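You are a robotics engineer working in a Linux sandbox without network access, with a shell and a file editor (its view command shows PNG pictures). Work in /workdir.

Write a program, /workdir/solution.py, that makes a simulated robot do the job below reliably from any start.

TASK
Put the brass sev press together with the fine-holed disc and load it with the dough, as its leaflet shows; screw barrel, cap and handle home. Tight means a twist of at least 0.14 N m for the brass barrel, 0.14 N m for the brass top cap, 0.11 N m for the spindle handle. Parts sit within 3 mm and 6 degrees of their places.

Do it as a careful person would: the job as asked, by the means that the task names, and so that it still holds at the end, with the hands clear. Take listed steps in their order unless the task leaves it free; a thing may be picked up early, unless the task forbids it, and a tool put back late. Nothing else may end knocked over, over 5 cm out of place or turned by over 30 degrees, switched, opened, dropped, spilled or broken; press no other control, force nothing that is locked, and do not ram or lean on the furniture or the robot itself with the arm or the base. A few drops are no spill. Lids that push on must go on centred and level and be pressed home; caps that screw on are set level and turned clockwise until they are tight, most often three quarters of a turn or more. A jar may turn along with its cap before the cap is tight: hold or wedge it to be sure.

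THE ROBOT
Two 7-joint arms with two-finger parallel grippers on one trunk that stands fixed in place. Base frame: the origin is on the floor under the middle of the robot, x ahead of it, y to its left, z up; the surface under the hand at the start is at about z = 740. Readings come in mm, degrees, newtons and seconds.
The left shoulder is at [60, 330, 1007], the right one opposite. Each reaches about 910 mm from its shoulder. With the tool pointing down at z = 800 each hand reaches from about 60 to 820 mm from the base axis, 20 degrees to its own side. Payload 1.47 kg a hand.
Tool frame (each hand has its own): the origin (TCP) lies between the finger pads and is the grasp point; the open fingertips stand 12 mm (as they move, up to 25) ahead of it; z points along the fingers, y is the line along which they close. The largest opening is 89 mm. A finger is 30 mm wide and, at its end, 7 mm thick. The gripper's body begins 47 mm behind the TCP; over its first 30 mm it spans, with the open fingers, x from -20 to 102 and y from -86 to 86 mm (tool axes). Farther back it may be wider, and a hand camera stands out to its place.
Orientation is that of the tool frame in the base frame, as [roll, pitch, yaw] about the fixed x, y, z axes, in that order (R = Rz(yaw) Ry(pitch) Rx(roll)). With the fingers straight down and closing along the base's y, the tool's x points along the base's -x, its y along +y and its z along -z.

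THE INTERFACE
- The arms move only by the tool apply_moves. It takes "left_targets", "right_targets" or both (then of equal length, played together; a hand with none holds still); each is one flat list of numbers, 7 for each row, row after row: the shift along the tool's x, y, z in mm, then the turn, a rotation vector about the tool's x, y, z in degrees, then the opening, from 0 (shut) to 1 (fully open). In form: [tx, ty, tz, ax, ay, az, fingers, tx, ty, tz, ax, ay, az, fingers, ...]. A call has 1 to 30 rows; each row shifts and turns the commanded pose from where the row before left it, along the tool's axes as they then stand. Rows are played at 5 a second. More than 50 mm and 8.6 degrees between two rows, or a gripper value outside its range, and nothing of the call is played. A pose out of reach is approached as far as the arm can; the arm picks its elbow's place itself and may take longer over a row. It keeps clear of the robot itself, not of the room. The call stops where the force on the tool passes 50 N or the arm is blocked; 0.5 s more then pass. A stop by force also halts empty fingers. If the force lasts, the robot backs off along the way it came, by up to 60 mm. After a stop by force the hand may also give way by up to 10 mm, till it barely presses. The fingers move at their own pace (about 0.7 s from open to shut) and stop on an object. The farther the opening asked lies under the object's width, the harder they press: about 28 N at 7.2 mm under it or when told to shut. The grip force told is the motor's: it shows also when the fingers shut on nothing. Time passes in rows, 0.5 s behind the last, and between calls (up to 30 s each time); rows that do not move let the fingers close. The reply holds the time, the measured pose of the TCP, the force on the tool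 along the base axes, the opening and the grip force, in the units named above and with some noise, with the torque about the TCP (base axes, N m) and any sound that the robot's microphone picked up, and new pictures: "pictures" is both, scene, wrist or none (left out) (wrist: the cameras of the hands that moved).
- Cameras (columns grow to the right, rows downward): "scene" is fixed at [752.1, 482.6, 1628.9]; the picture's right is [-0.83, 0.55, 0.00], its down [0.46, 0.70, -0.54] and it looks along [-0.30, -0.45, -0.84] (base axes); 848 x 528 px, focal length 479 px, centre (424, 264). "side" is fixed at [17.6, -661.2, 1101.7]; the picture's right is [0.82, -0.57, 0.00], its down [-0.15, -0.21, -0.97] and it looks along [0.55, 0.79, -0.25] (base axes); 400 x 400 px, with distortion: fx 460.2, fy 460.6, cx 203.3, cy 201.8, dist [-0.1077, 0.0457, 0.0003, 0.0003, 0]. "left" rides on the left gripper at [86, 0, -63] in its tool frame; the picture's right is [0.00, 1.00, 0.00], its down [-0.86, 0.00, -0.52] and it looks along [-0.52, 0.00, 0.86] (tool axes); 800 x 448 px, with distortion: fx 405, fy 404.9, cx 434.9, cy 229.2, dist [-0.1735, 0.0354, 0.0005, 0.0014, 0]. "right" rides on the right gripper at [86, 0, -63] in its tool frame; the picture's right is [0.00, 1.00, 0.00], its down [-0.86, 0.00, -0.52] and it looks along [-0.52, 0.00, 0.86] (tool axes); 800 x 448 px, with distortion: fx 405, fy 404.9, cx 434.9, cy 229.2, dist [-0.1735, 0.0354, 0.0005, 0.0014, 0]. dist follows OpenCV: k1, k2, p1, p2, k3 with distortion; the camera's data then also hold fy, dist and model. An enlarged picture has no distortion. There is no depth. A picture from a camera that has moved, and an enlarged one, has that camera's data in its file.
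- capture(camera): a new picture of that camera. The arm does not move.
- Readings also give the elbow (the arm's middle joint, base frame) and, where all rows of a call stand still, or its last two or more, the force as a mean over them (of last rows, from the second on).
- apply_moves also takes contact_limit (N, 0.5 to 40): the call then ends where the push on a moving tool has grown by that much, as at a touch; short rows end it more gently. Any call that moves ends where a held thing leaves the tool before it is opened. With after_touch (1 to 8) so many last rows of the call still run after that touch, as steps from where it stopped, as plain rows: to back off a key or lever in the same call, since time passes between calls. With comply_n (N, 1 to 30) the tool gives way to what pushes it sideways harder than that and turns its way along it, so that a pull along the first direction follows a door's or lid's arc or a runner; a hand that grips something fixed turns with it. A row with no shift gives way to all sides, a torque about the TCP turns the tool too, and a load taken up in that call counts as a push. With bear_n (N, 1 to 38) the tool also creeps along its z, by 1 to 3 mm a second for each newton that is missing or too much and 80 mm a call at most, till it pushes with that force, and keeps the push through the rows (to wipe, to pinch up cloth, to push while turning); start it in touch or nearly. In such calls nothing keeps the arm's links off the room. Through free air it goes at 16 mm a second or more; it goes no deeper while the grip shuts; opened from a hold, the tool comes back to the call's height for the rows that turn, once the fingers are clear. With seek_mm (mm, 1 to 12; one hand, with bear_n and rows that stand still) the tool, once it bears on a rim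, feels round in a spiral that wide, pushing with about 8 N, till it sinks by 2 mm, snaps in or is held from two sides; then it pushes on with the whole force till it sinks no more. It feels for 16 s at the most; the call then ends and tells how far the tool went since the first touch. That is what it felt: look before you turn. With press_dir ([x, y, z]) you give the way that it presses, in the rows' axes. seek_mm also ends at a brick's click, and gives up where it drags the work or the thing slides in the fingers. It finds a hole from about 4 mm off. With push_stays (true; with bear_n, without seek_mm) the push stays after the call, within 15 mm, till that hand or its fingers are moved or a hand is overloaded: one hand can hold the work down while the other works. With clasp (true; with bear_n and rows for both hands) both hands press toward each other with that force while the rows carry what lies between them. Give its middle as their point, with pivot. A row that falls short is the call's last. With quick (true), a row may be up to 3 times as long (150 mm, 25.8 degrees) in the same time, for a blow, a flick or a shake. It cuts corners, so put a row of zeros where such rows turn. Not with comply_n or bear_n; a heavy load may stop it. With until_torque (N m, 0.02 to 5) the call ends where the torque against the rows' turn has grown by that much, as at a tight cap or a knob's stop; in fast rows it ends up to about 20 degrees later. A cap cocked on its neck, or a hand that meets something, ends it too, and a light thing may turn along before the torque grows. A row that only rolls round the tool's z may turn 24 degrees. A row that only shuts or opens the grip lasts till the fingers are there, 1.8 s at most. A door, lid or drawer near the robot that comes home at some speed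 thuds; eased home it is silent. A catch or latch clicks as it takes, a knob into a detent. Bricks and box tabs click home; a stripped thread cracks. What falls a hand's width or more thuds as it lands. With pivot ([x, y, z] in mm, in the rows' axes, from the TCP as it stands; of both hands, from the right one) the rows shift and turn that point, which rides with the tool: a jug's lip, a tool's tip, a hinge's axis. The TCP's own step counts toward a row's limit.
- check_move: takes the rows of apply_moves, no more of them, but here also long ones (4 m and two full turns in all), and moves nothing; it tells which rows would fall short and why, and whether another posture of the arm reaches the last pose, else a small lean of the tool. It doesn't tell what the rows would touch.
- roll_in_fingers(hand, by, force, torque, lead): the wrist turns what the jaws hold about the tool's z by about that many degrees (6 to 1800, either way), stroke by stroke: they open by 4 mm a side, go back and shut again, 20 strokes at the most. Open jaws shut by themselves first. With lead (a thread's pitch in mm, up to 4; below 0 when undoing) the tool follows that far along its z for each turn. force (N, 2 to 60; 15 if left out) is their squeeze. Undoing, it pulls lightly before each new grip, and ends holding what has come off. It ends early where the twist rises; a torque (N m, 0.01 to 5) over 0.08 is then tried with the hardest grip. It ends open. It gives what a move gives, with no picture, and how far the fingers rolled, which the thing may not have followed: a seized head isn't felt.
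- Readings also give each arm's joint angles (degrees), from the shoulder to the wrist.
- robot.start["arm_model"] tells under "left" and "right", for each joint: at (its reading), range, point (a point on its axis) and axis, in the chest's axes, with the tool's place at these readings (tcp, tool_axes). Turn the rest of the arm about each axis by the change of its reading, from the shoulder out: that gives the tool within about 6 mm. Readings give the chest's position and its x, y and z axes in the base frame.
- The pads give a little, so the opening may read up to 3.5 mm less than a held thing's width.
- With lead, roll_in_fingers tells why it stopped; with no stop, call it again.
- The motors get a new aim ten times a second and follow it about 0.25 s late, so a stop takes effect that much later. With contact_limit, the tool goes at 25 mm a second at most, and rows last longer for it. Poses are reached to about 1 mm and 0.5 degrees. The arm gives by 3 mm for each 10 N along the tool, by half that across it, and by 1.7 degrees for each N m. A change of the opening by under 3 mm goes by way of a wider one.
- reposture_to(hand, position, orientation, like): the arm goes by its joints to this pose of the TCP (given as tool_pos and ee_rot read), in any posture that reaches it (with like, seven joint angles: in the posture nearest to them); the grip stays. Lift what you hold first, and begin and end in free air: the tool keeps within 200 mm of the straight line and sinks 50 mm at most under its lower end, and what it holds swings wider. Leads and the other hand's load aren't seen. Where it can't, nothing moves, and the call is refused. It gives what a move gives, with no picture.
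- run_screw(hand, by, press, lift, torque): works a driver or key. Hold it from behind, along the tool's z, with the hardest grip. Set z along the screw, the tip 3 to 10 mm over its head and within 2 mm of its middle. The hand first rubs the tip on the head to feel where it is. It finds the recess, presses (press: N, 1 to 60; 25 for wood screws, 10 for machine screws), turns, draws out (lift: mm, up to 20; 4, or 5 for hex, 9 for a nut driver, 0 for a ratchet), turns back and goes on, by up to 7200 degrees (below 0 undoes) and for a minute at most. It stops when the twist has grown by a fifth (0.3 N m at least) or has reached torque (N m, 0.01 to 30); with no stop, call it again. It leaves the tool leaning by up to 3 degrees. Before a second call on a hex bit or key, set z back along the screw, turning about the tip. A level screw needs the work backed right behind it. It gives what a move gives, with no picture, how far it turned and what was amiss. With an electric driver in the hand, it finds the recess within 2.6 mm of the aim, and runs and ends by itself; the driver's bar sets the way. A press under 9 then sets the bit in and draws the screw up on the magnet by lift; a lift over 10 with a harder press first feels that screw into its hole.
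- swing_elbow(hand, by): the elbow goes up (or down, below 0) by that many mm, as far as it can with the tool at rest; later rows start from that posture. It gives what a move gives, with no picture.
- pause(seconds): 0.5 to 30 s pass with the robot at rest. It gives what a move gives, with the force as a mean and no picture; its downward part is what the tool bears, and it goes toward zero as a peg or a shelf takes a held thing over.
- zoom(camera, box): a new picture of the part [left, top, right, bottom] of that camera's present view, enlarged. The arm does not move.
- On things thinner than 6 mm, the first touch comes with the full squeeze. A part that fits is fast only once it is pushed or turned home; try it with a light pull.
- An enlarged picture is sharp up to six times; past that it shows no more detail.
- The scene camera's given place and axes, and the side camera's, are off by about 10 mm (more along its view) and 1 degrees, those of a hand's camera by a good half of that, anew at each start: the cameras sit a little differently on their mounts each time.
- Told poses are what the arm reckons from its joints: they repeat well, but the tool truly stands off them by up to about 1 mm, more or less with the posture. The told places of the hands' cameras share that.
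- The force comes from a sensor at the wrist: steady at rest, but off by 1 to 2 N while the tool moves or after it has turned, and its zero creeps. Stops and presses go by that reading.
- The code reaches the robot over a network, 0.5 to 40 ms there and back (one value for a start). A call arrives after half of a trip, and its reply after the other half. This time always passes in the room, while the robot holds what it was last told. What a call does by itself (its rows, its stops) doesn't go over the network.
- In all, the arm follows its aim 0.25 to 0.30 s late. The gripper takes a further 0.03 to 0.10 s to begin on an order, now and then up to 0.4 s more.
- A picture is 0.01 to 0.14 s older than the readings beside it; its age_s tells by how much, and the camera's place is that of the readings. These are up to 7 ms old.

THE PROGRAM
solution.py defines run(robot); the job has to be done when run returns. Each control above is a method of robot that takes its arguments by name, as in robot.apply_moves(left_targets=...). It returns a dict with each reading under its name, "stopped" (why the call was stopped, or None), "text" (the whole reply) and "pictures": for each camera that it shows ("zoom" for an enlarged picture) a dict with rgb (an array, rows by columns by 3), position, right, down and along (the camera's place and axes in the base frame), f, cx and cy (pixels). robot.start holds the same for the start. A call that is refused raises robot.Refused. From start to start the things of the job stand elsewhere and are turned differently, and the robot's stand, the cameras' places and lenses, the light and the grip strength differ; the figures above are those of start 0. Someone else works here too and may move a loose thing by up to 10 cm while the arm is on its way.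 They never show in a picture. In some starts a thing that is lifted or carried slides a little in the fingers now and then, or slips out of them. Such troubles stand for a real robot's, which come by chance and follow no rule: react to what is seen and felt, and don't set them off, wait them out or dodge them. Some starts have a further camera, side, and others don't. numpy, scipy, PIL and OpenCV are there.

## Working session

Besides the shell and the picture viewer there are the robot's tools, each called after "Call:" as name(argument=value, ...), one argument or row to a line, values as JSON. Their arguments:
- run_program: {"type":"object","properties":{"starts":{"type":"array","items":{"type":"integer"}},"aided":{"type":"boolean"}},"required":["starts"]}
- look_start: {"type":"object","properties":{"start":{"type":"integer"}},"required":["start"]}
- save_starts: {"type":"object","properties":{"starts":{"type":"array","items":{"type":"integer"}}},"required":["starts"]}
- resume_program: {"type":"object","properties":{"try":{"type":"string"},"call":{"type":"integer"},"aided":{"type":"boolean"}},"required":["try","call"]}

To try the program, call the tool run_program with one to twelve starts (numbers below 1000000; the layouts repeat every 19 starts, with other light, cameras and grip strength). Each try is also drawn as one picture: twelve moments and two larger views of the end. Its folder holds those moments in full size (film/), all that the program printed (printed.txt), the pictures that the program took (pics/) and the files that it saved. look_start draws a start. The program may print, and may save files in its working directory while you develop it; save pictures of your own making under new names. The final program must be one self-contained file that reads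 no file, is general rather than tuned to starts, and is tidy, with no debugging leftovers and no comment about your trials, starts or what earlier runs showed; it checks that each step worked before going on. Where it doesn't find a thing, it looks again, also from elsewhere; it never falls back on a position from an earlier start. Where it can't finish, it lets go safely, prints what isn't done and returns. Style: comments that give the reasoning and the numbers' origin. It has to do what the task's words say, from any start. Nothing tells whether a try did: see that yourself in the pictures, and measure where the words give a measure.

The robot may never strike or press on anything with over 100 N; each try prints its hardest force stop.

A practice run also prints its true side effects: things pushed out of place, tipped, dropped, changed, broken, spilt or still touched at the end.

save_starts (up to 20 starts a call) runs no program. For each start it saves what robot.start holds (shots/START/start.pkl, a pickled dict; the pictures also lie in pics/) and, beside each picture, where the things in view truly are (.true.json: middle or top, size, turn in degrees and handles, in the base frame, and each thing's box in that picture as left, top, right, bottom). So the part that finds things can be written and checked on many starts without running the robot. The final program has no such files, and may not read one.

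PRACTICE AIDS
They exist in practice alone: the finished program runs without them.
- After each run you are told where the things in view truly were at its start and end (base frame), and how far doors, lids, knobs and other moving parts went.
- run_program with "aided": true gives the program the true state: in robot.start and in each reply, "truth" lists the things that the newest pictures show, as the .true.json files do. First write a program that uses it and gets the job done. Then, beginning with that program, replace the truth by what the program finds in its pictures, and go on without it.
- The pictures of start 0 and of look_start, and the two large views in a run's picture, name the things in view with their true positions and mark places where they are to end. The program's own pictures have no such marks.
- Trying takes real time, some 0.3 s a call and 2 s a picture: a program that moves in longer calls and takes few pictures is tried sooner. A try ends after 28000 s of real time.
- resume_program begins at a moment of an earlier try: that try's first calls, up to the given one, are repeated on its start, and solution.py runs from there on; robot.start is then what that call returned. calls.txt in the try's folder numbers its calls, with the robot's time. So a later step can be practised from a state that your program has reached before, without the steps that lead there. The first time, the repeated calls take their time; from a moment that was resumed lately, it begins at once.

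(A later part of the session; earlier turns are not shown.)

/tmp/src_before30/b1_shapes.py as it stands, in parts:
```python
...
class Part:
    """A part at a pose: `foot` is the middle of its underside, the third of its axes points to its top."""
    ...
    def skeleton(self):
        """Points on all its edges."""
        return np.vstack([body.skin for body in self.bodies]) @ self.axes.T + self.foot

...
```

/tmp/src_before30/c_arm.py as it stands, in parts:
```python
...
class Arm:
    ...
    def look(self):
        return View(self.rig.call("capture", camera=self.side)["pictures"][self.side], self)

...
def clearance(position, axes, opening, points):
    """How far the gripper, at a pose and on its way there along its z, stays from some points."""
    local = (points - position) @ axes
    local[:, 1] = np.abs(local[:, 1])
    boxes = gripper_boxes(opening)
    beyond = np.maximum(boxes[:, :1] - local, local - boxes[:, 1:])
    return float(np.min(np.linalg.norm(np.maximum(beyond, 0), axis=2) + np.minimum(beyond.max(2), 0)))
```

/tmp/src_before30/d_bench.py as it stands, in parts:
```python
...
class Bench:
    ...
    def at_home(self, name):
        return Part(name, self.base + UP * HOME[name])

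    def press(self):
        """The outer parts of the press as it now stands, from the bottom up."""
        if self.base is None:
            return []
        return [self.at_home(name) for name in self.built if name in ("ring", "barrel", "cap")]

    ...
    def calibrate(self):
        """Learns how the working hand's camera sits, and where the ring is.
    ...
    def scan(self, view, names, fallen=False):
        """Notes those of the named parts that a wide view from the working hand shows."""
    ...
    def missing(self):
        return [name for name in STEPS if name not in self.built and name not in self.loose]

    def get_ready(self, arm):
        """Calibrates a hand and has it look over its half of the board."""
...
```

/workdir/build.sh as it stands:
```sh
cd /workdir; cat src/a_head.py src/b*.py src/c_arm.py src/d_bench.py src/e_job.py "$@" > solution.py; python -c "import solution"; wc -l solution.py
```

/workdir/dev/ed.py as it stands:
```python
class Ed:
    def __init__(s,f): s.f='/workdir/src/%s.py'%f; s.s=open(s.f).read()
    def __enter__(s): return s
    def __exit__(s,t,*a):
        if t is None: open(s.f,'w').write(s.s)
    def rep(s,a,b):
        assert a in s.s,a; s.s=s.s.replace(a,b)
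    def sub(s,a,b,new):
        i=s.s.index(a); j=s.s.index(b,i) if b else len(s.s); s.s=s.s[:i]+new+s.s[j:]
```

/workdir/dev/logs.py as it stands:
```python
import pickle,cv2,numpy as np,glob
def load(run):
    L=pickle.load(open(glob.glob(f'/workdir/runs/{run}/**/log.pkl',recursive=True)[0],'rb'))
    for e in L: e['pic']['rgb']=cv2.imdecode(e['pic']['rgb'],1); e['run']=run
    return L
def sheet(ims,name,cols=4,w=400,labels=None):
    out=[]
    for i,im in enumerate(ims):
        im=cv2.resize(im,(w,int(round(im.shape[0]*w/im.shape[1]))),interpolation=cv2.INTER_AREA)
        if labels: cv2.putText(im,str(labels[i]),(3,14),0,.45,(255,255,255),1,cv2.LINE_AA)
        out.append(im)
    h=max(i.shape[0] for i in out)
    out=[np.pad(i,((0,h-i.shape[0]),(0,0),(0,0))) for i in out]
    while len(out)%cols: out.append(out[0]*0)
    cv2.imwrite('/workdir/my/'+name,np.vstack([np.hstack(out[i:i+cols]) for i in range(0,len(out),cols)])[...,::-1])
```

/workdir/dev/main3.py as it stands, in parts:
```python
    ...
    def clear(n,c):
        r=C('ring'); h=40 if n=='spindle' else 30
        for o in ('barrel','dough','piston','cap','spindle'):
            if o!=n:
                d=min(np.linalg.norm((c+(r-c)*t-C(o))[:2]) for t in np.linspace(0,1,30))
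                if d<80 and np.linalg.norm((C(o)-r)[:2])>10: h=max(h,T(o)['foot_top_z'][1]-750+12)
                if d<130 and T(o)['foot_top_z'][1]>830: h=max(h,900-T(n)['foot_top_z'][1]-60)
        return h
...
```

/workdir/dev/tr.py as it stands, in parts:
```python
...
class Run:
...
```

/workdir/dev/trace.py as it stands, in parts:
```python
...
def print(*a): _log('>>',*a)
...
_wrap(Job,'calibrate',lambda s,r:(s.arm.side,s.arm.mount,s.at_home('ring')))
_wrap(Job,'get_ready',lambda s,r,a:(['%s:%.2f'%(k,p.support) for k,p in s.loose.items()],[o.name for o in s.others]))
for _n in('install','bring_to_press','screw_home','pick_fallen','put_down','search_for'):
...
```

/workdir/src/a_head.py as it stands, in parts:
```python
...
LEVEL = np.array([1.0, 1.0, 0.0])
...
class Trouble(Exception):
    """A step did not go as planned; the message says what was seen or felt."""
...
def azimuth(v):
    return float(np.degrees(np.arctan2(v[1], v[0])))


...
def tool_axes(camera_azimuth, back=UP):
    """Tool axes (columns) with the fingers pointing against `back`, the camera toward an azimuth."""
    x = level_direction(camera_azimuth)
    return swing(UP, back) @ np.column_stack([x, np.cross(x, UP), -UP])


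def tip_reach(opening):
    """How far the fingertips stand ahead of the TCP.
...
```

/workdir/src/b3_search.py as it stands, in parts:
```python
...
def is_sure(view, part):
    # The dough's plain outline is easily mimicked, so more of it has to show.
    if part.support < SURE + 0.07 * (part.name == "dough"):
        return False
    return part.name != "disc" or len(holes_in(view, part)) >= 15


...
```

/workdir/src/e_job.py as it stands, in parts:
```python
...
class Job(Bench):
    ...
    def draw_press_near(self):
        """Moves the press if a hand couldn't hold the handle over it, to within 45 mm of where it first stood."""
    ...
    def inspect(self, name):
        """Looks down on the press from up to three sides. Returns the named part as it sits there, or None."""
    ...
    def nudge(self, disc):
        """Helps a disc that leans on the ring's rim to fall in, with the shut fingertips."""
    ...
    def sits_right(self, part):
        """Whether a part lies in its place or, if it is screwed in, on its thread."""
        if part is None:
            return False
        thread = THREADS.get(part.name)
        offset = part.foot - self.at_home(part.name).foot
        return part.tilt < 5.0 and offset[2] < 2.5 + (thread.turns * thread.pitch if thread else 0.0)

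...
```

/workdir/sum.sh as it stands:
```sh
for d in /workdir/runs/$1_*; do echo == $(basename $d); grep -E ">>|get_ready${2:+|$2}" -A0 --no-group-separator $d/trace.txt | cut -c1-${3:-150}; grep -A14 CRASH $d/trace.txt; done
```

Call:
run_program(
  starts=[102,114,115,116,117,118,119,120,121,122,123,124],
  aided=true,
)

```text
start 102: the program ran to its end; ended at 615 s after 430 calls; force stops 0; side effects: none; picture: runs/035_start102/film.png
truly, at the start (base frame, mm): brass foot ring middle [501.0, -11.0, 775.0], turned -130.0 degrees; fine-holed disc middle [468.0, 267.0, 763.0], turned -88.0 degrees; gram dough roll middle [376.0, -262.0, 780.0], turned 149.0 degrees; brass piston middle [390.0, -6.0, 762.0], turned 126.0 degrees; brass barrel middle [514.0, 177.0, 797.0], turned 123.0 degrees; brass top cap middle [636.0, -223.0, 762.0], turned 39.0 degrees; spindle handle middle [533.0, -241.0, 802.0], turned -88.0 degrees; saffron napkin middle [533.0, -462.0, 760.0], its own corners [[623.0, -387.0, 741.0], [514.0, -417.0, 741.0], [464.0, -450.0, 741.0], [584.0, -529.0, 744.0]], 23% lying open; slotted disc middle [426.0, 176.0, 763.0], turned -88.0 degrees; star disc middle [378.0, 264.0, 763.0], turned -88.0 degrees; blue board middle [455.0, 16.0, 760.0], turned -88.0 degrees; red checked tea towel middle [759.0, -495.0, 767.0], its own corners [[885.0, -530.0, 745.0], [783.0, -494.0, 741.0], [620.0, -455.0, 743.0], [757.0, -422.0, 741.0]], 18% lying open
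truly, at the end (base frame, mm): brass foot ring middle [500.0, -4.0, 775.0], turned -143.0 degrees; fine-holed disc middle [500.0, -4.0, 773.0], turned -110.0 degrees; gram dough roll middle [500.0, -4.0, 804.0], turned 136.0 degrees; brass piston middle [500.0, -4.0, 847.0], turned 101.0 degrees; brass barrel middle [500.0, -4.0, 822.0], turned 111.0 degrees; brass top cap middle [500.0, -4.0, 871.0], turned 22.0 degrees; spindle handle middle [500.0, -4.0, 914.0], turned -88.0 degrees; star disc middle [378.0, 264.0, 763.0], turned -88.0 degrees; saffron napkin middle [533.0, -462.0, 760.0], its own corners [[623.0, -387.0, 741.0], [514.0, -417.0, 741.0], [464.0, -450.0, 741.0], [584.0, -529.0, 744.0]], 23% lying open; slotted disc middle [426.0, 176.0, 763.0], turned -88.0 degrees

start 114: the program ran to its end; ended at 639 s after 441 calls; force stops 0; side effects: none; picture: runs/035_start114/film.png
truly, at the start (base frame, mm): brass foot ring middle [433.0, 91.0, 775.0], turned -90.0 degrees; fine-holed disc middle [423.0, 341.0, 763.0], turned -90.0 degrees; gram dough roll middle [552.0, -224.0, 780.0], turned -80.0 degrees; brass piston middle [413.0, -219.0, 762.0], turned 158.0 degrees; brass barrel middle [521.0, 180.0, 797.0], turned -164.0 degrees; brass top cap middle [516.0, -68.0, 763.0], turned -21.0 degrees; spindle handle middle [473.0, -169.0, 802.0], turned -90.0 degrees; blue board middle [403.0, 91.0, 760.0], turned -90.0 degrees; slotted disc middle [378.0, 251.0, 763.0], turned -90.0 degrees; saffron napkin middle [483.0, -412.0, 760.0], its own corners [[573.0, -337.0, 741.0], [464.0, -367.0, 741.0], [414.0, -400.0, 741.0], [534.0, -479.0, 744.0]], 23% lying open; star disc middle [333.0, 341.0, 763.0], turned -90.0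 degrees; sev press leaflet middle [722.0, 302.0, 873.0], turned -81.0 degrees
truly, at the end (base frame, mm): brass foot ring middle [431.0, 96.0, 775.0], turned -98.0 degrees; fine-holed disc middle [431.0, 96.0, 773.0], turned -144.0 degrees; gram dough roll middle [431.0, 96.0, 804.0], turned -90.0 degrees; brass piston middle [431.0, 97.0, 847.0], turned -173.0 degrees; brass barrel middle [431.0, 96.0, 822.0], turned -176.0 degrees; brass top cap middle [431.0, 96.0, 871.0], turned -17.0 degrees; spindle handle middle [431.0, 96.0, 914.0], turned -86.0 degrees; star disc middle [333.0, 342.0, 763.0], turned -90.0 degrees; saffron napkin middle [483.0, -412.0, 760.0], its own corners [[573.0, -337.0, 741.0], [464.0, -367.0, 741.0], [414.0, -400.0, 741.0], [534.0, -479.0, 744.0]], 23% lying open; slotted disc middle [378.0, 252.0, 763.0], turned -90.0 degrees; sev press leaflet middle [722.0, 302.0, 873.0], turned -81.0 degrees; blue board middle [403.0, 92.0, 760.0], turned -90.0 degrees

start 115: the program ran to its end; ended at 634 s after 446 calls; force stops 0; side effects: none; picture: runs/035_start115/film.png
truly, at the start (base frame, mm): brass foot ring middle [554.0, 25.0, 775.0], turned 151.0 degrees; fine-holed disc middle [532.0, 258.0, 763.0], turned -90.0 degrees; gram dough roll middle [564.0, 129.0, 780.0], turned 11.0 degrees; brass piston middle [486.0, -276.0, 762.0], turned -144.0 degrees; brass barrel middle [648.0, 137.0, 797.0], turned 168.0 degrees; brass top cap middle [693.0, -109.0, 760.0], turned -47.0 degrees; spindle handle middle [583.0, -252.0, 802.0], turned -90.0 degrees; star disc middle [442.0, 257.0, 763.0], turned -90.0 degrees; slotted disc middle [487.0, 168.0, 763.0], turned -90.0 degrees; blue board middle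 [512.0, 8.0, 760.0], turned -90.0 degrees
truly, at the end (base frame, mm): brass foot ring middle [517.0, 29.0, 775.0], turned 148.0 degrees; fine-holed disc middle [517.0, 28.0, 773.0], turned -95.0 degrees; gram dough roll middle [518.0, 28.0, 804.0], turned 17.0 degrees; brass piston middle [516.0, 28.0, 847.0], turned -143.0 degrees; brass barrel middle [517.0, 29.0, 822.0], turned 160.0 degrees; brass top cap middle [517.0, 29.0, 871.0], turned -37.0 degrees; spindle handle middle [517.0, 29.0, 914.0], turned -86.0 degrees; star disc middle [442.0, 257.0, 763.0], turned -90.0 degrees; slotted disc middle [487.0, 168.0, 763.0], turned -90.0 degrees; saffron napkin middle [583.0, -512.0, 760.0], its own corners [[673.0, -438.0, 741.0], [564.0, -467.0, 741.0], [514.0, -500.0, 741.0], [633.0, -579.0, 744.0]], 23% lying open

start 116: the program ran to its end; ended at 641 s after 428 calls; force stops 0; side effects: none; picture: runs/035_start116/film.png
truly, at the start (base frame, mm): brass foot ring middle [509.0, -27.0, 775.0], turned 174.0 degrees; fine-holed disc middle [485.0, 250.0, 763.0], turned -90.0 degrees; gram dough roll middle [405.0, -233.0, 780.0], turned 55.0 degrees; brass piston middle [614.0, -197.0, 762.0], turned 127.0 degrees; brass barrel middle [600.0, 101.0, 797.0], turned -116.0 degrees; brass top cap middle [331.0, 48.0, 763.0], turned -123.0 degrees; spindle handle middle [535.0, -260.0, 802.0], turned -90.0 degrees; slotted disc middle [440.0, 160.0, 763.0], turned -90.0 degrees; blue board middle [465.0, 0.0, 760.0], turned -90.0 degrees; saffron napkin middle [533.0, -512.0, 760.0], its own corners [[623.0, -438.0, 741.0], [514.0, -467.0, 741.0], [464.0, -500.0, 741.0], [583.0, -579.0, 744.0]], 23% lying open; star disc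 middle [395.0, 250.0, 763.0], turned -90.0 degrees; red checked tea towel middle [759.0, -545.0, 767.0], its own corners [[885.0, -581.0, 745.0], [783.0, -544.0, 741.0], [620.0, -505.0, 743.0], [757.0, -472.0, 741.0]], 18% lying open; sev press leaflet middle [814.0, 175.0, 873.0], turned -70.0 degrees
truly, at the end (base frame, mm): brass foot ring middle [509.0, -18.0, 775.0], turned 158.0 degrees; fine-holed disc middle [510.0, -19.0, 773.0], turned -105.0 degrees; gram dough roll middle [508.0, -19.0, 804.0], turned 41.0 degrees; brass piston middle [509.0, -18.0, 847.0], turned 109.0 degrees; brass barrel middle [509.0, -18.0, 822.0], turned -127.0 degrees; brass top cap middle [509.0, -18.0, 871.0], turned -141.0 degrees; spindle handle middle [509.0, -18.0, 914.0], turned -107.0 degrees; star disc middle [395.0, 250.0, 763.0], turned -90.0 degrees; slotted disc middle [440.0, 160.0, 763.0], turned -90.0 degrees; saffron napkin middle [533.0, -512.0, 760.0], its own corners [[623.0, -438.0, 741.0], [514.0, -467.0, 741.0], [464.0, -500.0, 741.0], [583.0, -579.0, 744.0]], 23% lying open

start 117: the program ran to its end; ended at 748 s after 490 calls; force stops 0; side effects: none; picture: runs/035_start117/film.png
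truly, at the start (base frame, mm): brass foot ring middle [477.0, 9.0, 775.0], turned 178.0 degrees; fine-holed disc middle [431.0, 287.0, 763.0], turned -90.0 degrees; gram dough roll middle [323.0, -267.0, 780.0], turned 33.0 degrees; brass piston middle [237.0, -73.0, 761.0], turned -93.0 degrees; brass barrel middle [361.0, -52.0, 797.0], turned -42.0 degrees; brass top cap middle [268.0, 101.0, 763.0], turned -168.0 degrees; spindle handle middle [485.0, -223.0, 802.0], turned -90.0 degrees; saffron napkin middle [483.0, -462.0, 760.0], its own corners [[573.0, -387.0, 741.0], [464.0, -417.0, 741.0], [414.0, -450.0, 741.0], [534.0, -529.0, 744.0]], 23% lying open; slotted disc middle [387.0, 196.0, 763.0], turned -90.0 degrees; blue board middle [413.0, 36.0, 760.0], turned -90.0 degrees; sev press leaflet middle [758.0, 200.0, 873.0], turned -76.0 degrees; star disc middle [341.0, 286.0, 763.0], turned -90.0 degrees; red checked tea towel middle [709.0, -495.0, 767.0], its own corners [[835.0, -530.0, 745.0], [733.0, -494.0, 741.0], [570.0, -455.0, 743.0], [707.0, -422.0, 741.0]], 18% lying open
truly, at the end (base frame, mm): brass foot ring middle [470.0, 10.0, 775.0], turned 157.0 degrees; fine-holed disc middle [469.0, 11.0, 773.0], turned -113.0 degrees; gram dough roll middle [469.0, 9.0, 804.0], turned 23.0 degrees; brass piston middle [470.0, 10.0, 847.0], turned -116.0 degrees; brass barrel middle [470.0, 10.0, 822.0], turned -67.0 degrees; brass top cap middle [470.0, 10.0, 871.0], turned 178.0 degrees; spindle handle middle [470.0, 10.0, 914.0], turned -90.0 degrees; star disc middle [341.0, 286.0, 763.0], turned -90.0 degrees; saffron napkin middle [483.0, -462.0, 760.0], its own corners [[573.0, -387.0, 741.0], [464.0, -417.0, 741.0], [414.0, -450.0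, 741.0], [534.0, -529.0, 744.0]], 23% lying open; slotted disc middle [387.0, 196.0, 763.0], turned -90.0 degrees

start 118: the program ran to its end; ended at 684 s after 454 calls; force stops 0; side effects: none; picture: runs/035_start118/film.png
truly, at the start (base frame, mm): brass foot ring middle [474.0, 142.0, 775.0], turned 95.0 degrees; fine-holed disc middle [433.0, 354.0, 763.0], turned -90.0 degrees; gram dough roll middle [288.0, -110.0, 780.0], turned 9.0 degrees; brass piston middle [283.0, -179.0, 762.0], turned -127.0 degrees; brass barrel middle [305.0, 62.0, 797.0], turned -1.0 degrees; brass top cap middle [556.0, -224.0, 761.0], turned 59.0 degrees; spindle handle middle [485.0, -156.0, 802.0], turned -90.0 degrees; slotted disc middle [388.0, 264.0, 763.0], turned -90.0 degrees; blue board middle [414.0, 104.0, 760.0], turned -90.0 degrees; star disc middle [343.0, 353.0, 763.0], turned -90.0 degrees; sev press leaflet middle [759.0, 261.0, 873.0], turned -81.0 degrees
truly, at the end (base frame, mm): brass foot ring middle [473.0, 145.0, 775.0], turned 91.0 degrees; fine-holed disc middle [472.0, 145.0, 773.0], turned -91.0 degrees; gram dough roll middle [473.0, 145.0, 804.0], turned -9.0 degrees; brass piston middle [473.0, 145.0, 847.0], turned -132.0 degrees; brass barrel middle [473.0, 145.0, 822.0], turned 4.0 degrees; brass top cap middle [473.0, 145.0, 871.0], turned 49.0 degrees; spindle handle middle [473.0, 145.0, 914.0], turned -84.0 degrees; star disc middle [343.0, 353.0, 763.0], turned -90.0 degrees; saffron napkin middle [483.0, -412.0, 760.0], its own corners [[573.0, -338.0, 741.0], [464.0, -367.0, 741.0], [414.0, -400.0, 741.0], [533.0, -479.0, 744.0]], 23% lying open; slotted disc middle [388.0, 264.0, 763.0],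 turned -90.0 degrees; blue board middle [415.0, 104.0, 760.0], turned -90.0 degrees

start 119: the program ran to its end; ended at 621 s after 427 calls; force stops 0; side effects: none; picture: runs/035_start119/film.png
truly, at the start (base frame, mm): brass foot ring middle [552.0, 27.0, 775.0], turned -5.0 degrees; fine-holed disc middle [535.0, 250.0, 763.0], turned -90.0 degrees; gram dough roll middle [646.0, 57.0, 780.0], turned 113.0 degrees; brass piston middle [653.0, -134.0, 762.0], turned 50.0 degrees; brass barrel middle [418.0, 96.0, 797.0], turned -77.0 degrees; brass top cap middle [473.0, -155.0, 763.0], turned -33.0 degrees; spindle handle middle [585.0, -260.0, 802.0], turned -90.0 degrees; slotted disc middle [490.0, 160.0, 763.0], turned -90.0 degrees; star disc middle [445.0, 250.0, 763.0], turned -90.0 degrees; blue board middle [515.0, 0.0, 760.0], turned -90.0 degrees
truly, at the end (base frame, mm): brass foot ring middle [552.0, 36.0, 775.0], turned -20.0 degrees; fine-holed disc middle [553.0, 35.0, 773.0], turned -108.0 degrees; gram dough roll middle [551.0, 34.0, 804.0], turned 99.0 degrees; brass piston middle [553.0, 36.0, 847.0], turned 38.0 degrees; brass barrel middle [552.0, 36.0, 822.0], turned -90.0 degrees; brass top cap middle [552.0, 36.0, 871.0], turned -41.0 degrees; spindle handle middle [552.0, 36.0, 914.0], turned -99.0 degrees; star disc middle [445.0, 250.0, 763.0], turned -90.0 degrees; slotted disc middle [490.0, 160.0, 763.0], turned -90.0 degrees; saffron napkin middle [583.0, -512.0, 760.0], its own corners [[673.0, -437.0, 741.0], [564.0, -467.0, 741.0], [514.0, -500.0, 741.0], [634.0, -579.0, 744.0]], 23% lying open

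start 120: the program ran to its end; ended at 707 s after 463 calls; force stops 0; side effects: none; picture: runs/035_start120/film.png
truly, at the start (base frame, mm): brass foot ring middle [455.0, 80.0, 775.0], turned 139.0 degrees; fine-holed disc middle [415.0, 316.0, 763.0], turned -88.0 degrees; gram dough roll middle [564.0, -117.0, 780.0], turned 48.0 degrees; brass piston middle [464.0, -103.0, 762.0], turned -169.0 degrees; brass barrel middle [285.0, 20.0, 797.0], turned -164.0 degrees; brass top cap middle [283.0, 202.0, 763.0], turned -137.0 degrees; spindle handle middle [481.0, -192.0, 802.0], turned -88.0 degrees; slotted disc middle [373.0, 225.0, 763.0], turned -88.0 degrees; blue board middle [403.0, 65.0, 760.0], turned -88.0 degrees; star disc middle [325.0, 313.0, 763.0], turned -88.0 degrees
truly, at the end (base frame, mm): brass foot ring middle [450.0, 88.0, 775.0], turned 135.0 degrees; fine-holed disc middle [451.0, 87.0, 773.0], turned -91.0 degrees; gram dough roll middle [450.0, 87.0, 804.0], turned 42.0 degrees; brass piston middle [450.0, 88.0, 847.0], turned 180.0 degrees; brass barrel middle [450.0, 88.0, 822.0], turned -166.0 degrees; brass top cap middle [450.0, 88.0, 871.0], turned -147.0 degrees; spindle handle middle [450.0, 88.0, 914.0], turned -87.0 degrees; star disc middle [325.0, 313.0, 763.0], turned -88.0 degrees; slotted disc middle [373.0, 225.0, 763.0], turned -88.0 degrees; saffron napkin middle [483.0, -462.0, 760.0], its own corners [[573.0, -388.0, 741.0], [464.0, -417.0, 741.0], [414.0, -450.0, 741.0], [533.0, -529.0, 744.0]], 23% lying open; blue board middle [404.0, 66.0, 760.0], turned -88.0 degrees

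start 121: the program ran to its end; ended at 826 s after 502 calls; force stops 0; side effects: none; picture: runs/035_start121/film.png
truly, at the start (base frame, mm): brass foot ring middle [501.0, -11.0, 775.0], turned -130.0 degrees; fine-holed disc middle [468.0, 267.0, 763.0], turned -88.0 degrees; gram dough roll middle [376.0, -262.0, 780.0], turned 149.0 degrees; brass piston middle [390.0, -6.0, 762.0], turned 126.0 degrees; brass barrel middle [514.0, 177.0, 797.0], turned 123.0 degrees; brass top cap middle [636.0, -223.0, 762.0], turned 39.0 degrees; spindle handle middle [533.0, -241.0, 802.0], turned -88.0 degrees; slotted disc middle [426.0, 176.0, 763.0], turned -88.0 degrees; blue board middle [455.0, 16.0, 760.0], turned -88.0 degrees; star disc middle [378.0, 264.0, 763.0], turned -88.0 degrees; sev press leaflet middle [807.0, 215.0, 873.0], turned -90.0 degrees; saffron napkin middle [533.0, -462.0, 760.0], its own corners [[623.0, -387.0, 741.0], [514.0, -417.0, 741.0], [464.0, -450.0, 741.0], [584.0, -529.0, 744.0]], 23% lying open
truly, at the end (base frame, mm): brass foot ring middle [495.0, -7.0, 775.0], turned -126.0 degrees; fine-holed disc middle [495.0, -7.0, 773.0], turned -81.0 degrees; gram dough roll middle [494.0, -7.0, 804.0], turned 155.0 degrees; brass piston middle [495.0, -7.0, 847.0], turned 93.0 degrees; brass barrel middle [495.0, -7.0, 822.0], turned 130.0 degrees; brass top cap middle [495.0, -7.0, 871.0], turned 37.0 degrees; spindle handle middle [495.0, -7.0, 914.0], turned -78.0 degrees; star disc middle [378.0, 264.0, 763.0], turned -88.0 degrees; saffron napkin middle [533.0, -462.0, 760.0], its own corners [[623.0, -387.0, 741.0], [514.0, -417.0, 741.0], [464.0, -450.0, 741.0], [584.0, -529.0, 744.0]], 23%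 lying open; slotted disc middle [426.0, 176.0, 763.0], turned -88.0 degrees

start 122: the program ran to its end; ended at 1349 s after 653 calls; force stops 0; side effects: press dough on the floor; picture: runs/035_start122/film.png
truly, at the start (base frame, mm): brass foot ring middle [472.0, 95.0, 775.0], turned 142.0 degrees; fine-holed disc middle [485.0, 350.0, 763.0], turned -90.0 degrees; gram dough roll middle [348.0, -153.0, 780.0], turned -141.0 degrees; brass piston middle [474.0, -65.0, 762.0], turned 125.0 degrees; brass barrel middle [605.0, 228.0, 797.0], turned 99.0 degrees; brass top cap middle [579.0, -56.0, 763.0], turned -19.0 degrees; spindle handle middle [535.0, -160.0, 802.0], turned -90.0 degrees; slotted disc middle [440.0, 260.0, 763.0], turned -90.0 degrees; blue board middle [465.0, 100.0, 760.0], turned -90.0 degrees; star disc middle [395.0, 350.0, 763.0], turned -90.0 degrees
truly, at the end (base frame, mm): brass foot ring middle [470.0, 97.0, 775.0], turned 147.0 degrees; fine-holed disc middle [470.0, 98.0, 773.0], turned -89.0 degrees; gram dough roll middle [364.0, -450.0, 20.0], turned -74.0 degrees; brass piston middle [474.0, -65.0, 762.0], turned 125.0 degrees; brass barrel middle [470.0, 97.0, 822.0], turned 104.0 degrees; brass top cap middle [579.0, -56.0, 763.0], turned -19.0 degrees; spindle handle middle [535.0, -160.0, 802.0], turned -90.0 degrees; star disc middle [395.0, 350.0, 763.0], turned -90.0 degrees; slotted disc middle [440.0, 260.0, 763.0], turned -90.0 degrees; saffron napkin middle [533.0, -412.0, 760.0], its own corners [[623.0, -337.0, 741.0], [514.0, -367.0, 741.0], [464.0, -400.0, 741.0], [584.0, -479.0, 744.0]], 23% lying open

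start 123: the program ran to its end; ended at 688 s after 445 calls; force stops 0; side effects: none; picture: runs/035_start123/film.png
truly, at the start (base frame, mm): brass foot ring middle [536.0, -29.0, 775.0], turned 165.0 degrees; fine-holed disc middle [523.0, 240.0, 763.0], turned -90.0 degrees; gram dough roll middle [528.0, -263.0, 780.0], turned -72.0 degrees; brass piston middle [375.0, -56.0, 762.0], turned 6.0 degrees; brass barrel middle [608.0, 249.0, 797.0], turned 30.0 degrees; brass top cap middle [668.0, -72.0, 763.0], turned 178.0 degrees; spindle handle middle [574.0, -270.0, 802.0], turned -90.0 degrees; slotted disc middle [478.0, 150.0, 763.0], turned -90.0 degrees; star disc middle [433.0, 240.0, 763.0], turned -90.0 degrees; blue board middle [503.0, -10.0, 760.0], turned -90.0 degrees
truly, at the end (base frame, mm): brass foot ring middle [537.0, -24.0, 775.0], turned 156.0 degrees; fine-holed disc middle [537.0, -24.0, 773.0], turned -94.0 degrees; gram dough roll middle [537.0, -24.0, 804.0], turned -87.0 degrees; brass piston middle [537.0, -24.0, 847.0], turned -7.0 degrees; brass barrel middle [537.0, -24.0, 822.0], turned 21.0 degrees; brass top cap middle [537.0, -24.0, 871.0], turned 167.0 degrees; spindle handle middle [537.0, -24.0, 914.0], turned -91.0 degrees; star disc middle [433.0, 240.0, 763.0], turned -90.0 degrees; slotted disc middle [478.0, 150.0, 763.0], turned -90.0 degrees; saffron napkin middle [583.0, -512.0, 760.0], its own corners [[673.0, -438.0, 741.0], [564.0, -467.0, 741.0], [514.0, -500.0, 741.0], [633.0, -579.0, 744.0]], 23% lying open

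start 124: the program ran to its end; ended at 623 s after 423 calls; force stops 0; side effects: none; picture: runs/035_start124/film.png
truly, at the start (base frame, mm): brass foot ring middle [468.0, 118.0, 775.0], turned -45.0 degrees; fine-holed disc middle [418.0, 357.0, 763.0], turned -88.0 degrees; gram dough roll middle [423.0, -4.0, 780.0], turned 151.0 degrees; brass piston middle [245.0, -10.0, 762.0], turned 10.0 degrees; brass barrel middle [343.0, 67.0, 797.0], turned 34.0 degrees; brass top cap middle [463.0, 291.0, 763.0], turned 94.0 degrees; spindle handle middle [481.0, -151.0, 802.0], turned -88.0 degrees; slotted disc middle [375.0, 266.0, 763.0], turned -88.0 degrees; star disc middle [328.0, 355.0, 763.0], turned -88.0 degrees; blue board middle [404.0, 107.0, 760.0], turned -88.0 degrees; saffron napkin middle [483.0, -412.0, 760.0], its own corners [[573.0, -337.0, 741.0], [464.0, -367.0, 741.0], [414.0, -400.0, 741.0], [534.0, -479.0, 744.0]], 23% lying open; sev press leaflet middle [759.0, 198.0, 873.0], turned -101.0 degrees
truly, at the end (base frame, mm): brass foot ring middle [459.0, 123.0, 775.0], turned -42.0 degrees; fine-holed disc middle [459.0, 123.0, 773.0], turned -88.0 degrees; gram dough roll middle [460.0, 123.0, 804.0], turned 148.0 degrees; brass piston middle [459.0, 124.0, 847.0], turned 12.0 degrees; brass barrel middle [459.0, 123.0, 822.0], turned 34.0 degrees; brass top cap middle [459.0, 123.0, 871.0], turned 83.0 degrees; spindle handle middle [459.0, 123.0, 914.0], turned -88.0 degrees; star disc middle [328.0, 355.0, 763.0], turned -88.0 degrees; saffron napkin middle [483.0, -412.0, 760.0], its own corners [[573.0, -337.0, 741.0], [464.0, -367.0, 741.0], [414.0, -400.0, 741.0], [534.0, -479.0, 744.0]],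 23% lying open; slotted disc middle [375.0, 266.0, 763.0], turned -88.0 degrees; blue board middle [405.0, 107.0, 760.0], turned -88.0 degrees
```

```bash
cd /workdir; sh sum.sh 035 | grep -vE "is home|get_ready|cpu" | cut -c1-140
```

```text
== 035_start102
430 615s >> The press is put together and loaded.
== 035_start114
441 639s >> The press is put together and loaded.
== 035_start115
265 376s >> Trouble with the handle: stopped in row 8 (right hand): the held thing left the tool; the commanded pose is now the measured one
446 634s >> The press is put together and loaded.
== 035_start116
428 641s >> The press is put together and loaded.
== 035_start117
146 218s >> Trouble with the dough: the dough is no longer between the fingers.
217 342s >> Trouble with the cap: stopped in row 7 (left hand): the held thing left the tool; the commanded pose is now the measured one.
236 378s >> Trouble with the cap: stopped in row 7 (left hand): the held thing left the tool; the commanded pose is now the measured one.
490 748s >> The press is put together and loaded.
== 035_start118
91 132s >> Trouble with the barrel: stopped in row 3 (left hand): the held thing left the tool; the commanded pose is now the measured one.
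454 684s >> The press is put together and loaded.
== 035_start119
427 621s >> The press is put together and loaded.
== 035_start120
187 277s >> Trouble with the piston: stopped in row 4 (right hand): the held thing left the tool; the commanded pose is now the measured one
463 707s >> The press is put together and loaded.
== 035_start121
67 102s >> Trouble with the disc: the hand touched something on its way down to the disc.
207 320s >> Trouble with the piston: stopped in row 1 (right hand): the held thing left the tool; the commanded pose is now the measured one
226 386s >> Trouble with the piston: the piston isn't found again where it was seen.
502 826s >> The press is put together and loaded.
== 035_start122
151 226s >> Trouble with the dough: stopped in row 7 (right hand): the held thing left the tool; the commanded pose is now the measured one.
183 293s >> Trouble with the dough: stopped in row 10 (right hand): the held thing left the tool; the commanded pose is now the measured one
206 352s >> Trouble with the dough: stopped in row 24 (right hand): the held thing left the tool; the commanded pose is now the measured one
325 640s >> Trouble with the dough: the dough isn't found again where it was seen.
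464 919s >> Trouble with the dough: the dough isn't found again where it was seen.
540 1081s >> Trouble with the dough: the dough is nowhere to be seen.
649 1331s >> Trouble with the dough: the dough is nowhere to be seen.
650 1339s >> Stopped: the dough could not be put in.
653 1349s >> Not done: dough, piston, cap, handle.
== 035_start123
150 232s >> Trouble with the dough: stopped in row 7 (right hand): the held thing left the tool; the commanded pose is now the measured one.
445 688s >> The press is put together and loaded.
== 035_start124
423 623s >> The press is put together and loaded.
```

```bash
cd /workdir && awk '$1>=140 && $1<=225' runs/035_start122/trace.txt | grep -vE "rec .* s0\.[0-6]" | sed 's/elbow.*//' | cut -c1-130 | head -60; grep -E "SOUND" runs/035_start122/trace.txt | cut -c1-150
```

```text
141 206s move l [360.0,431.0,1030.0] lean0 h90 
143 214s move r [348.0,-155.0,924.0] lean0 h60 
144 214s   rec dough[348.0,-153.1,749.7] t0 s0.89 e[-0.0,0.0,-0.3]
147 220s   rec dough[348.2,-152.7,750.4] t0 s0.94 e[0.1,0.4,0.4]
150 224s close_on right 38.70 [-0.4,0.1,72.5] w54
150 224s -- bring_to_press
151 226s >> Trouble with the dough: stopped in row 7 (right hand): the held thing left the tool; the commanded pose is now the mea
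153 228s move r [348.0,-152.0,978.0] lean1 h60 
154 230s move r [483.0,54.0,954.0] lean0 h60 
156 238s move r [444.0,133.0,954.0] lean0 h-100 
158 245s move r [430.0,78.0,953.0] lean0 h-21 
159 245s inspect None
159 245s -- search_for dough
164 259s move r [471.0,13.0,1030.0] lean0 h-120 
165 261s reposture (39.60 11.10 0.30 93.00 0.00 76.00 120.10) [-0.4,-0.4,-0.5] None
170 272s move r [471.0,-204.0,1031.0] lean0 h-107 
172 272s   rec dough[344.5,-154.4,748.9] t0 s0.92 e[-1.5,0.5,-1.1]
174 280s move r [345.0,-155.0,924.0] lean0 h60 
175 280s   rec dough[346.0,-155.8,749.3] t0 s0.88 e[-0.0,-0.7,-0.7]
178 286s   rec dough[345.9,-155.0,750.5] t0 s0.94 e[-0.1,0.1,0.5]
181 289s close_on right 38.10 [-0.1,0.3,73.0] w54
181 289s -- bring_to_press
182 291s move r [346.0,-155.0,956.0] lean0 h60 
183 293s >> Trouble with the dough: stopped in row 10 (right hand): the held thing left the tool; the commanded pose is now the me
185 295s move r [463.0,81.0,986.0] lean0 h50 
186 296s move r [476.0,53.0,954.0] lean0 h51 
188 306s move r [451.0,138.0,953.0] lean0 h-110 
190 312s move r [427.0,85.0,954.0] lean0 h-29 
191 312s inspect None
191 312s -- search_for dough
193 312s   rec dough[371.2,-68.6,771.0] t90 s0.95 e[0.1,-1.0,0.8]
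194 325s move r [427.0,84.0,984.0] lean0 h-29 
195 326s reposture (47.50 15.20 1.20 95.00 -0.80 69.40 30.00) [-0.3,0.2,-0.3] None
196 330s move r [346.0,-85.0,925.0] lean0 h60 
197 330s   rec dough[371.4,-66.9,771.4] t90 s0.89 e[0.2,0.8,1.3]
197 330s -- pick_fallen dough[371.4,-66.9,771.4] t90 s0.89 e[0.2,0.8,1.3]
199 334s move r [390.0,-56.0,924.0] lean16 h-7 
201 340s   rec dough[321.4,-99.8,770.1] t89 s0.98 e[0.5,0.6,0.5]
203 344s close_on right 38.70 [-36.4,0.4,28.2] w-6
203 344s -- put_down
204 347s move r [358.0,-77.0,970.0] lean16 h-7 
206 352s >> Trouble with the dough: stopped in row 24 (right hand): the held thing left the tool; the commanded pose is now the me
208 354s move r [354.0,-64.0,999.0] lean70 h-61 
209 358s move r [428.0,109.0,954.0] lean0 h-61 
211 364s move r [452.0,56.0,954.0] lean0 h19 
213 369s move r [508.0,72.0,953.0] lean0 h99 
214 369s inspect None
214 369s -- search_for dough
216 369s   rec dough[489.8,54.7,757.6] t88 s0.86 e[95.8,504.7,738.5]
218 390s move r [360.0,-309.0,1030.0] lean0 h-90 
219 394s move l [460.0,54.0,923.0] lean0 h60 
220 394s -- search_for dough
224 403s move l [470.0,193.0,1030.0] lean0 h108 
225 404s reposture (-1.60 -9.70 18.50 116.50 3.30 72.60 105.40) [-0.5,0.0,-0.2] None
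```

View /workdir/runs/035_start122/film.png

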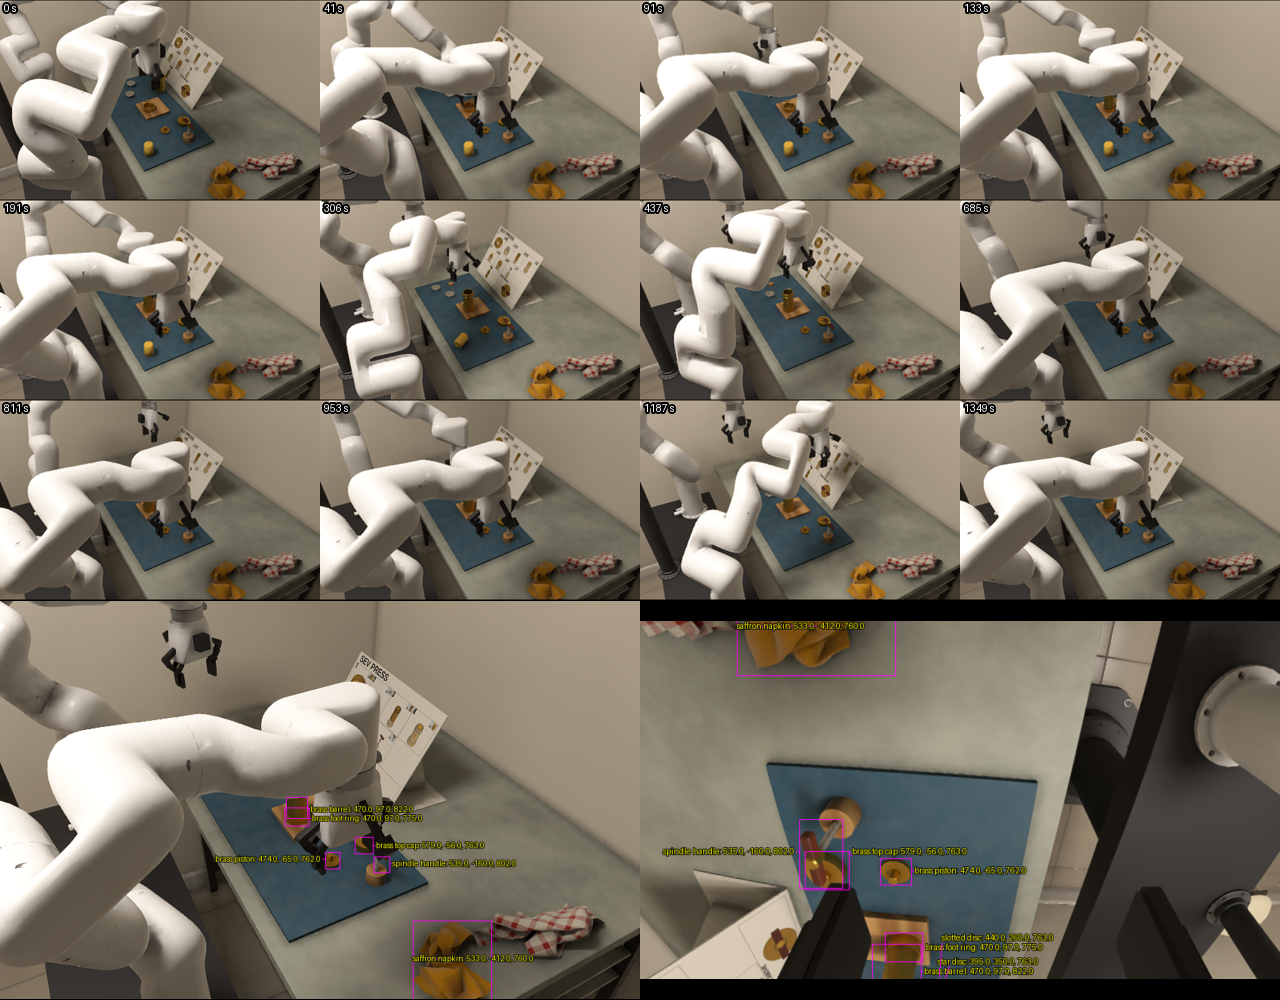

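```bash
cd /workdir && awk '($1>=60 && $1<=90) || ($1>=198 && $1<=262)' runs/035_start121/trace.txt | grep -vE "rec .* s0\.[0-5]|reposture" | sed 's/elbow.*//' | cut -c1-120 | head -70; sed -n 65,68p runs/035_start121/calls.txt
```

```text
61 89s   rec cap[633.4,-223.1,749.5] t20 s0.91 e[1.9,0.0,-0.3]
62 89s   rec handle[532.7,-241.1,751.5] t0 s0.89 e[-0.3,-0.5,1.5]
62 89s get_ready (dough:0.94 barrel:0.92 piston:0.97 disc:1.00 cap:0.91 handle:0.89) (disc stand disc)
62 89s -- install disc
63 92s move r [360.0,-355.0,1030.0] lean0 h-90 
64 94s move l [469.0,265.0,924.0] lean0 h100 
65 94s   rec disc[468.2,266.4,761.6] t2 s1.00 e[0.2,-0.6,-0.6]
67 102s >> Trouble with the disc: the hand touched something on its way down to the disc.
69 105s move l [470.0,266.0,924.0] lean0 h100 
70 108s move l [500.0,-12.0,924.0] lean0 h100 
72 115s move l [501.0,-11.0,924.0] lean0 h-60 
74 118s move l [501.0,-12.0,924.0] lean0 h20 
75 118s inspect None
75 118s -- search_for disc
77 118s   rec disc[467.9,268.0,763.3] t1 s0.97 e[-0.1,1.0,1.1]
78 118s   rec piston[387.5,-5.9,749.1] t0 s0.95 e[-2.4,0.0,-0.7]
79 118s   rec disc[423.7,178.5,761.9] t1 s0.93 e[-44.3,-88.4,-0.4]
82 126s move l [469.0,268.0,925.0] lean0 h60 
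83 126s   rec disc[467.0,266.0,759.9] t0 s1.00 e[-1.0,-1.0,-2.4]
86 134s   rec disc[467.4,266.2,762.7] t0 s1.00 e[-0.6,-0.8,0.4]
90 138s close_on left 48.80 [-0.0,-0.5,20.6] w60
90 138s -- bring_to_press
198 307s move r [387.0,-6.0,923.0] lean0 h120 
199 307s   rec piston[391.0,-6.7,748.9] t0 s0.93 e[0.9,-0.7,-0.9]
202 314s   rec piston[390.6,-6.8,750.7] t0 s0.93 e[0.5,-0.8,0.9]
205 318s close_on right 14.10 [-0.1,0.5,41.6] w118
205 318s -- bring_to_press
206 319s move r [390.0,-7.0,925.0] lean0 h120 
207 320s >> Trouble with the piston: stopped in row 1 (right hand): the held thing left the tool; the commanded pose is 
209 322s move r [391.0,-7.0,954.0] lean0 h120 
210 324s move r [538.0,-26.0,939.0] lean0 h120 
211 324s   rec piston[483.9,-1.5,848.1] t167 s0.81 e[99.7,6.9,74.3]
211 324s   rec piston[482.6,-1.8,856.3] t155 s0.67 e[100.4,7.8,83.2]
211 324s   rec piston[482.1,-1.5,867.5] t154 s0.69 e[99.7,9.4,94.5]
211 324s   rec piston[491.8,-5.1,829.3] t147 s0.77 e[111.4,4.0,57.1]
211 324s   rec piston[478.7,-2.4,887.0] t140 s0.66 e[98.9,8.5,115.6]
212 337s move r [450.0,-4.0,939.0] lean0 h-40 
213 337s   rec piston[510.0,-8.3,862.7] t144 s0.66 e[121.1,6.6,90.7]
214 346s move r [486.0,-52.0,939.0] lean0 h40 
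215 346s   rec piston[496.9,-4.0,873.2] t162 s0.93 e[107.5,1.0,99.6]
215 346s inspect piston[491.8,-5.1,829.3] t147 s0.77 e[111.4,4.0,57.1]
216 353s move r [499.0,-3.0,924.0] lean0 h60 
217 353s   rec piston[490.5,-11.0,821.5] t162 s0.90 e[107.2,-1.8,47.9]
218 358s move r [494.0,-10.0,924.0] lean0 h-40 
219 358s   rec piston[464.0,-20.0,813.5] t167 s0.69 e[79.5,-13.0,39.6]
220 365s move r [466.0,-21.0,924.0] lean0 h110 
221 365s   rec piston[467.4,1.7,831.2] t161 s0.85 e[84.2,8.5,57.6]
223 375s move r [360.0,-355.0,1030.0] lean0 h-90 
225 386s move l [471.0,0.0,924.0] lean0 h-100 
226 386s   rec piston[477.6,-16.8,828.6] t156 s0.90 e[94.3,-5.6,55.5]
226 386s >> Trouble with the piston: the piston isn't found again where it was seen.
228 388s move l [471.0,1.0,954.0] lean0 h-100 
229 389s move l [530.0,22.0,939.0] lean0 h-100 
230 389s   rec piston[487.4,-14.7,849.3] t173 s0.77 e[102.0,-6.2,75.2]
230 389s   rec piston[487.7,30.4,865.1] t117 s0.61 e[101.1,27.5,97.6]
230 389s   rec piston[486.7,-20.1,868.5] t152 s0.66 e[99.1,-6.4,95.8]
231 399s move l [471.0,31.0,938.0] lean0 h-20 
232 399s   rec piston[488.1,39.7,854.2] t119 s0.62 e[101.4,37.0,86.4]
233 408s move l [455.0,-24.0,940.0] lean0 h60 
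234 408s   rec piston[510.8,-2.9,862.4] t145 s0.65 e[123.1,-1.7,90.3]
234 408s   rec piston[510.9,-2.8,862.6] t145 s0.63 e[123.2,-1.8,90.7]
234 408s   rec piston[511.3,-7.5,862.8] t146 s0.67 e[122.4,7.1,90.6]
234 408s   rec piston[499.1,-6.9,872.8] t172 s0.93 e[110.4,1.0,98.7]
234 408s   rec piston[511.2,-7.4,862.3] t146 s0.64 e[122.2,7.0,90.1]
234 408s inspect None
235 418s move l [360.0,384.0,1030.0] lean0 h90 
237 426s move r [482.0,-14.0,925.0] lean0 h60 
238 426s   rec piston[492.1,-11.9,822.1] t176 s0.94 e[105.8,-3.5,48.0]
239 431s move r [492.0,-12.0,923.0] lean0 h-40 
240 431s -- search_for piston
65 94.6 s zoom
66 95.9 s apply_moves
67 102.2 s apply_moves
68 103.4 s apply_moves
```

```bash
cd /workdir && grep -E "rec barrel" runs/035_start121/trace.txt | head -4 | cut -c1-100; cd dev; python -c "
from tr import *
r=Run('035_start121'); st=r.t['states'][62]
print({k:v[0] for k,v in st['loose'].items()})
pos=np.array([468.2,266.4,761.6-2.5+tip_reach(49)+5]); sh=np.array([60,330,1007.])
b=Part('barrel',*st['loose']['barrel'])
for h in (60,80,100,120): print(h,clearance(pos,tool_axes(h+azimuth(pos-sh)),71,b.skeleton()))
print(r.t['start']['chest position'],r.t['start']['arm_model']['left']['point'][0])
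print(st['board'])
"; cat ../runs/035_start121/printed.txt | head; ls ../runs/035_start121 ../runs/035_start121/film
```

```text
28 48s   rec barrel[514.0,177.3,749.3] t0 s0.92 e[0.0,0.4,-0.8]
81 118s   rec barrel[515.5,-6.7,739.0] t10 s0.43 e[-45.2,-260.4,-11.8]
104 149s   rec barrel[511.7,-8.3,738.5] t11 s0.38 e[-48.2,-248.2,-12.5]
105 149s   rec barrel[459.4,-72.2,758.1] t68 s0.40 e[-80.4,-283.6,-21.6]
{'dough': array([ 376.39, -263.12,  751.61]), 'barrel': array([513.98, 177.27, 749.34]), 'piston': array([389.12,  -9.4 , 747.77]), 'disc': array([468.63, 265.27, 760.65]), 'cap': array([ 633.44, -223.09,  749.49]), 'handle': array([ 532.71, -241.11,  751.53])}
60 -4.157397452186352
80 20.410733971412377
100 27.96315830950173
120 34.0355138422225
[0.1, 0.1, 1007.2] [60.0, 330.0, 0.0]
(array([457.19,  24.04, 750.  ]), array([[ 1.  ,  0.03,  0.  ],
       [-0.03,  1.  ,  0.  ]]), array([175.49, 333.75]))
../runs/035_start121:
calls.txt
film
film.png
pics
printed.txt
solution.py
trace.pkl
trace.txt

../runs/035_start121/film:
00_0s.png
01_42s.png
02_68s.png
03_108s.png
04_151s.png
05_190s.png
06_264s.png
07_337s.png
08_481s.png
09_664s.png
10_736s.png
11_826s.png
```

```bash
cd /workdir/dev && cat > e33.py <<'EOF'
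from ed import Ed
with Ed('b3_search') as e:
    e.rep('''steepest = {"dough": 90, "piston": 180}.get(home.name, 30)''','''steepest = 90 if home.name == "dough" else 30''')
    e.rep('''for part in parts if is_sure(view, part)}''','''for part in parts
                if is_sure(view, part) and part.tilt < steepest + 10.0}''')
with Ed('d_bench') as e:
    e.rep('''    def around(self, part):''','''    def on_press(self, part):
        return np.linalg.norm((part.middle - self.base) * LEVEL) < self.at_home("ring").radius + 5.0

    def around(self, part):''')
    e.rep('''            raise Trouble("the foot ring could not be measured")
        for viewpoint''','''            raise Trouble("the foot ring could not be measured")

    def survey(self, arm):
        """Has a hand look over its half of the board."""
        for viewpoint''')
    e.rep('''        """Calibrates a hand and has it look over its half of the board."""''','''        """Finds the ring and calibrates a hand on it."""''')
    e.rep('''                self.calibrate()
                break
''','''                self.calibrate()
                return
''')
    e.rep('''        else:
            raise Trouble("the foot ring could not be measured")''','''        raise Trouble("the foot ring could not be measured")''')
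with Ed('e_job') as e:
    e.sub('''        if np.linalg.norm((part.middle - self.base) * LEVEL) < self.at_home("ring").radius:''','''        waist, points, choices''','')
    e.rep('''            self.loose.clear()
''','''            # Something is no longer where it was seen.
            self.loose.clear()
            for arm in self.arms:
                self.survey(arm)
''')
    e.rep('''            self.get_ready(arm)
''','''            self.get_ready(arm)
            self.survey(arm)
''')
    e.sub('''        # A part that slipped over the press may''','''        self.draw_press_near()''','''        if retry:
            # What has slipped mostly stands under the hand, but it may also have fallen into the press.
            self.scan(self.arm.look(), self.missing())
        if retry and (name not in self.loose or self.on_press(self.loose[name])):
            part = self.inspect(name)
            if part:
                self.loose[name] = part
            if self.sits_right(part):
                return
            if part and name == "disc":
                self.nudge(part)
                return
''')
EOF
python e33.py; cd ..; sed -i "s/_wrap(Job,'get_ready'/_wrap(Job,'survey'/" dev/trace.py; sed -i 's/get_ready/survey/' sum.sh; sh build.sh dev/trace.py; grep -n "def set_in" -A32 src/e_job.py; grep -n "def free_hand" -A12 src/e_job.py
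```

```text
1804 solution.py
411:    def set_in(self, name, retry):
412-        """Gets a part into its place or onto its thread."""
413-        if retry:
414-            # What has slipped mostly stands under the hand, but it may also have fallen into the press.
415-            self.scan(self.arm.look(), self.missing())
416-        if retry and (name not in self.loose or self.on_press(self.loose[name])):
417-            part = self.inspect(name)
418-            if part:
419-                self.loose[name] = part
420-            if self.sits_right(part):
421-                return
422-            if part and name == "disc":
423-                self.nudge(part)
424-                return
425-        self.draw_press_near()
426-        part = self.hover_over(name)
427-        # A quarter turn at a time rights a part that lies upside down.
428-        for _ in range(3):
429-            if part.tilt > FALLEN:
430-                self.pick_fallen(part)
431-                self.put_down()
432-                part = self.hover_over(name)
433-        if part.tilt > FALLEN:
434-            raise Trouble(f"the {name} doesn't stay upright")
435-        self.pick(part)
436-        self.bring_to_press()
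437-        self.insert()
438-
439-    def install(self, name):
440-        """One step of the leaflet."""
441-        troubles = Counter()
442-        # Trying on is of no use once the same trouble has come three times.
443-        while sum(troubles.values()) < 7 and 3 not in troubles.values():
462:    def free_hand(self, put_down):
463-        """Lets go, after putting down what the hand may still carry, and lifts the hand clear."""
464-        arm = self.arm
465-        if put_down and self.in_hand and arm.width > arm.opening + 1.5:
466-            try:
467-                self.put_down()
468-            except Trouble as trouble:
469-                print(f"Setting it down here instead: {trouble}.")
470-                arm.feel_to(at_height(arm.position, BLOCK_TOP + 20.0), arm.back)
471-        self.release(arm.width + 12.0)
472-        arm.rise(max(TRAVEL_HEIGHT, min(arm.position[2] + 30.0, SURVEY_HEIGHT - 20.0)))
473-
474-    def build(self):
```

```bash
cd /workdir/dev && python - <<'EOF'
from ed import Ed
with Ed('e_job') as e:
    e.rep('has come three times','has come four times')
    e.rep('sum(troubles.values()) < 7 and 3 not in','sum(troubles.values()) < 10 and 4 not in')
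EOF
cd ..; sh build.sh dev/trace.py
```

```text
1804 solution.py
```

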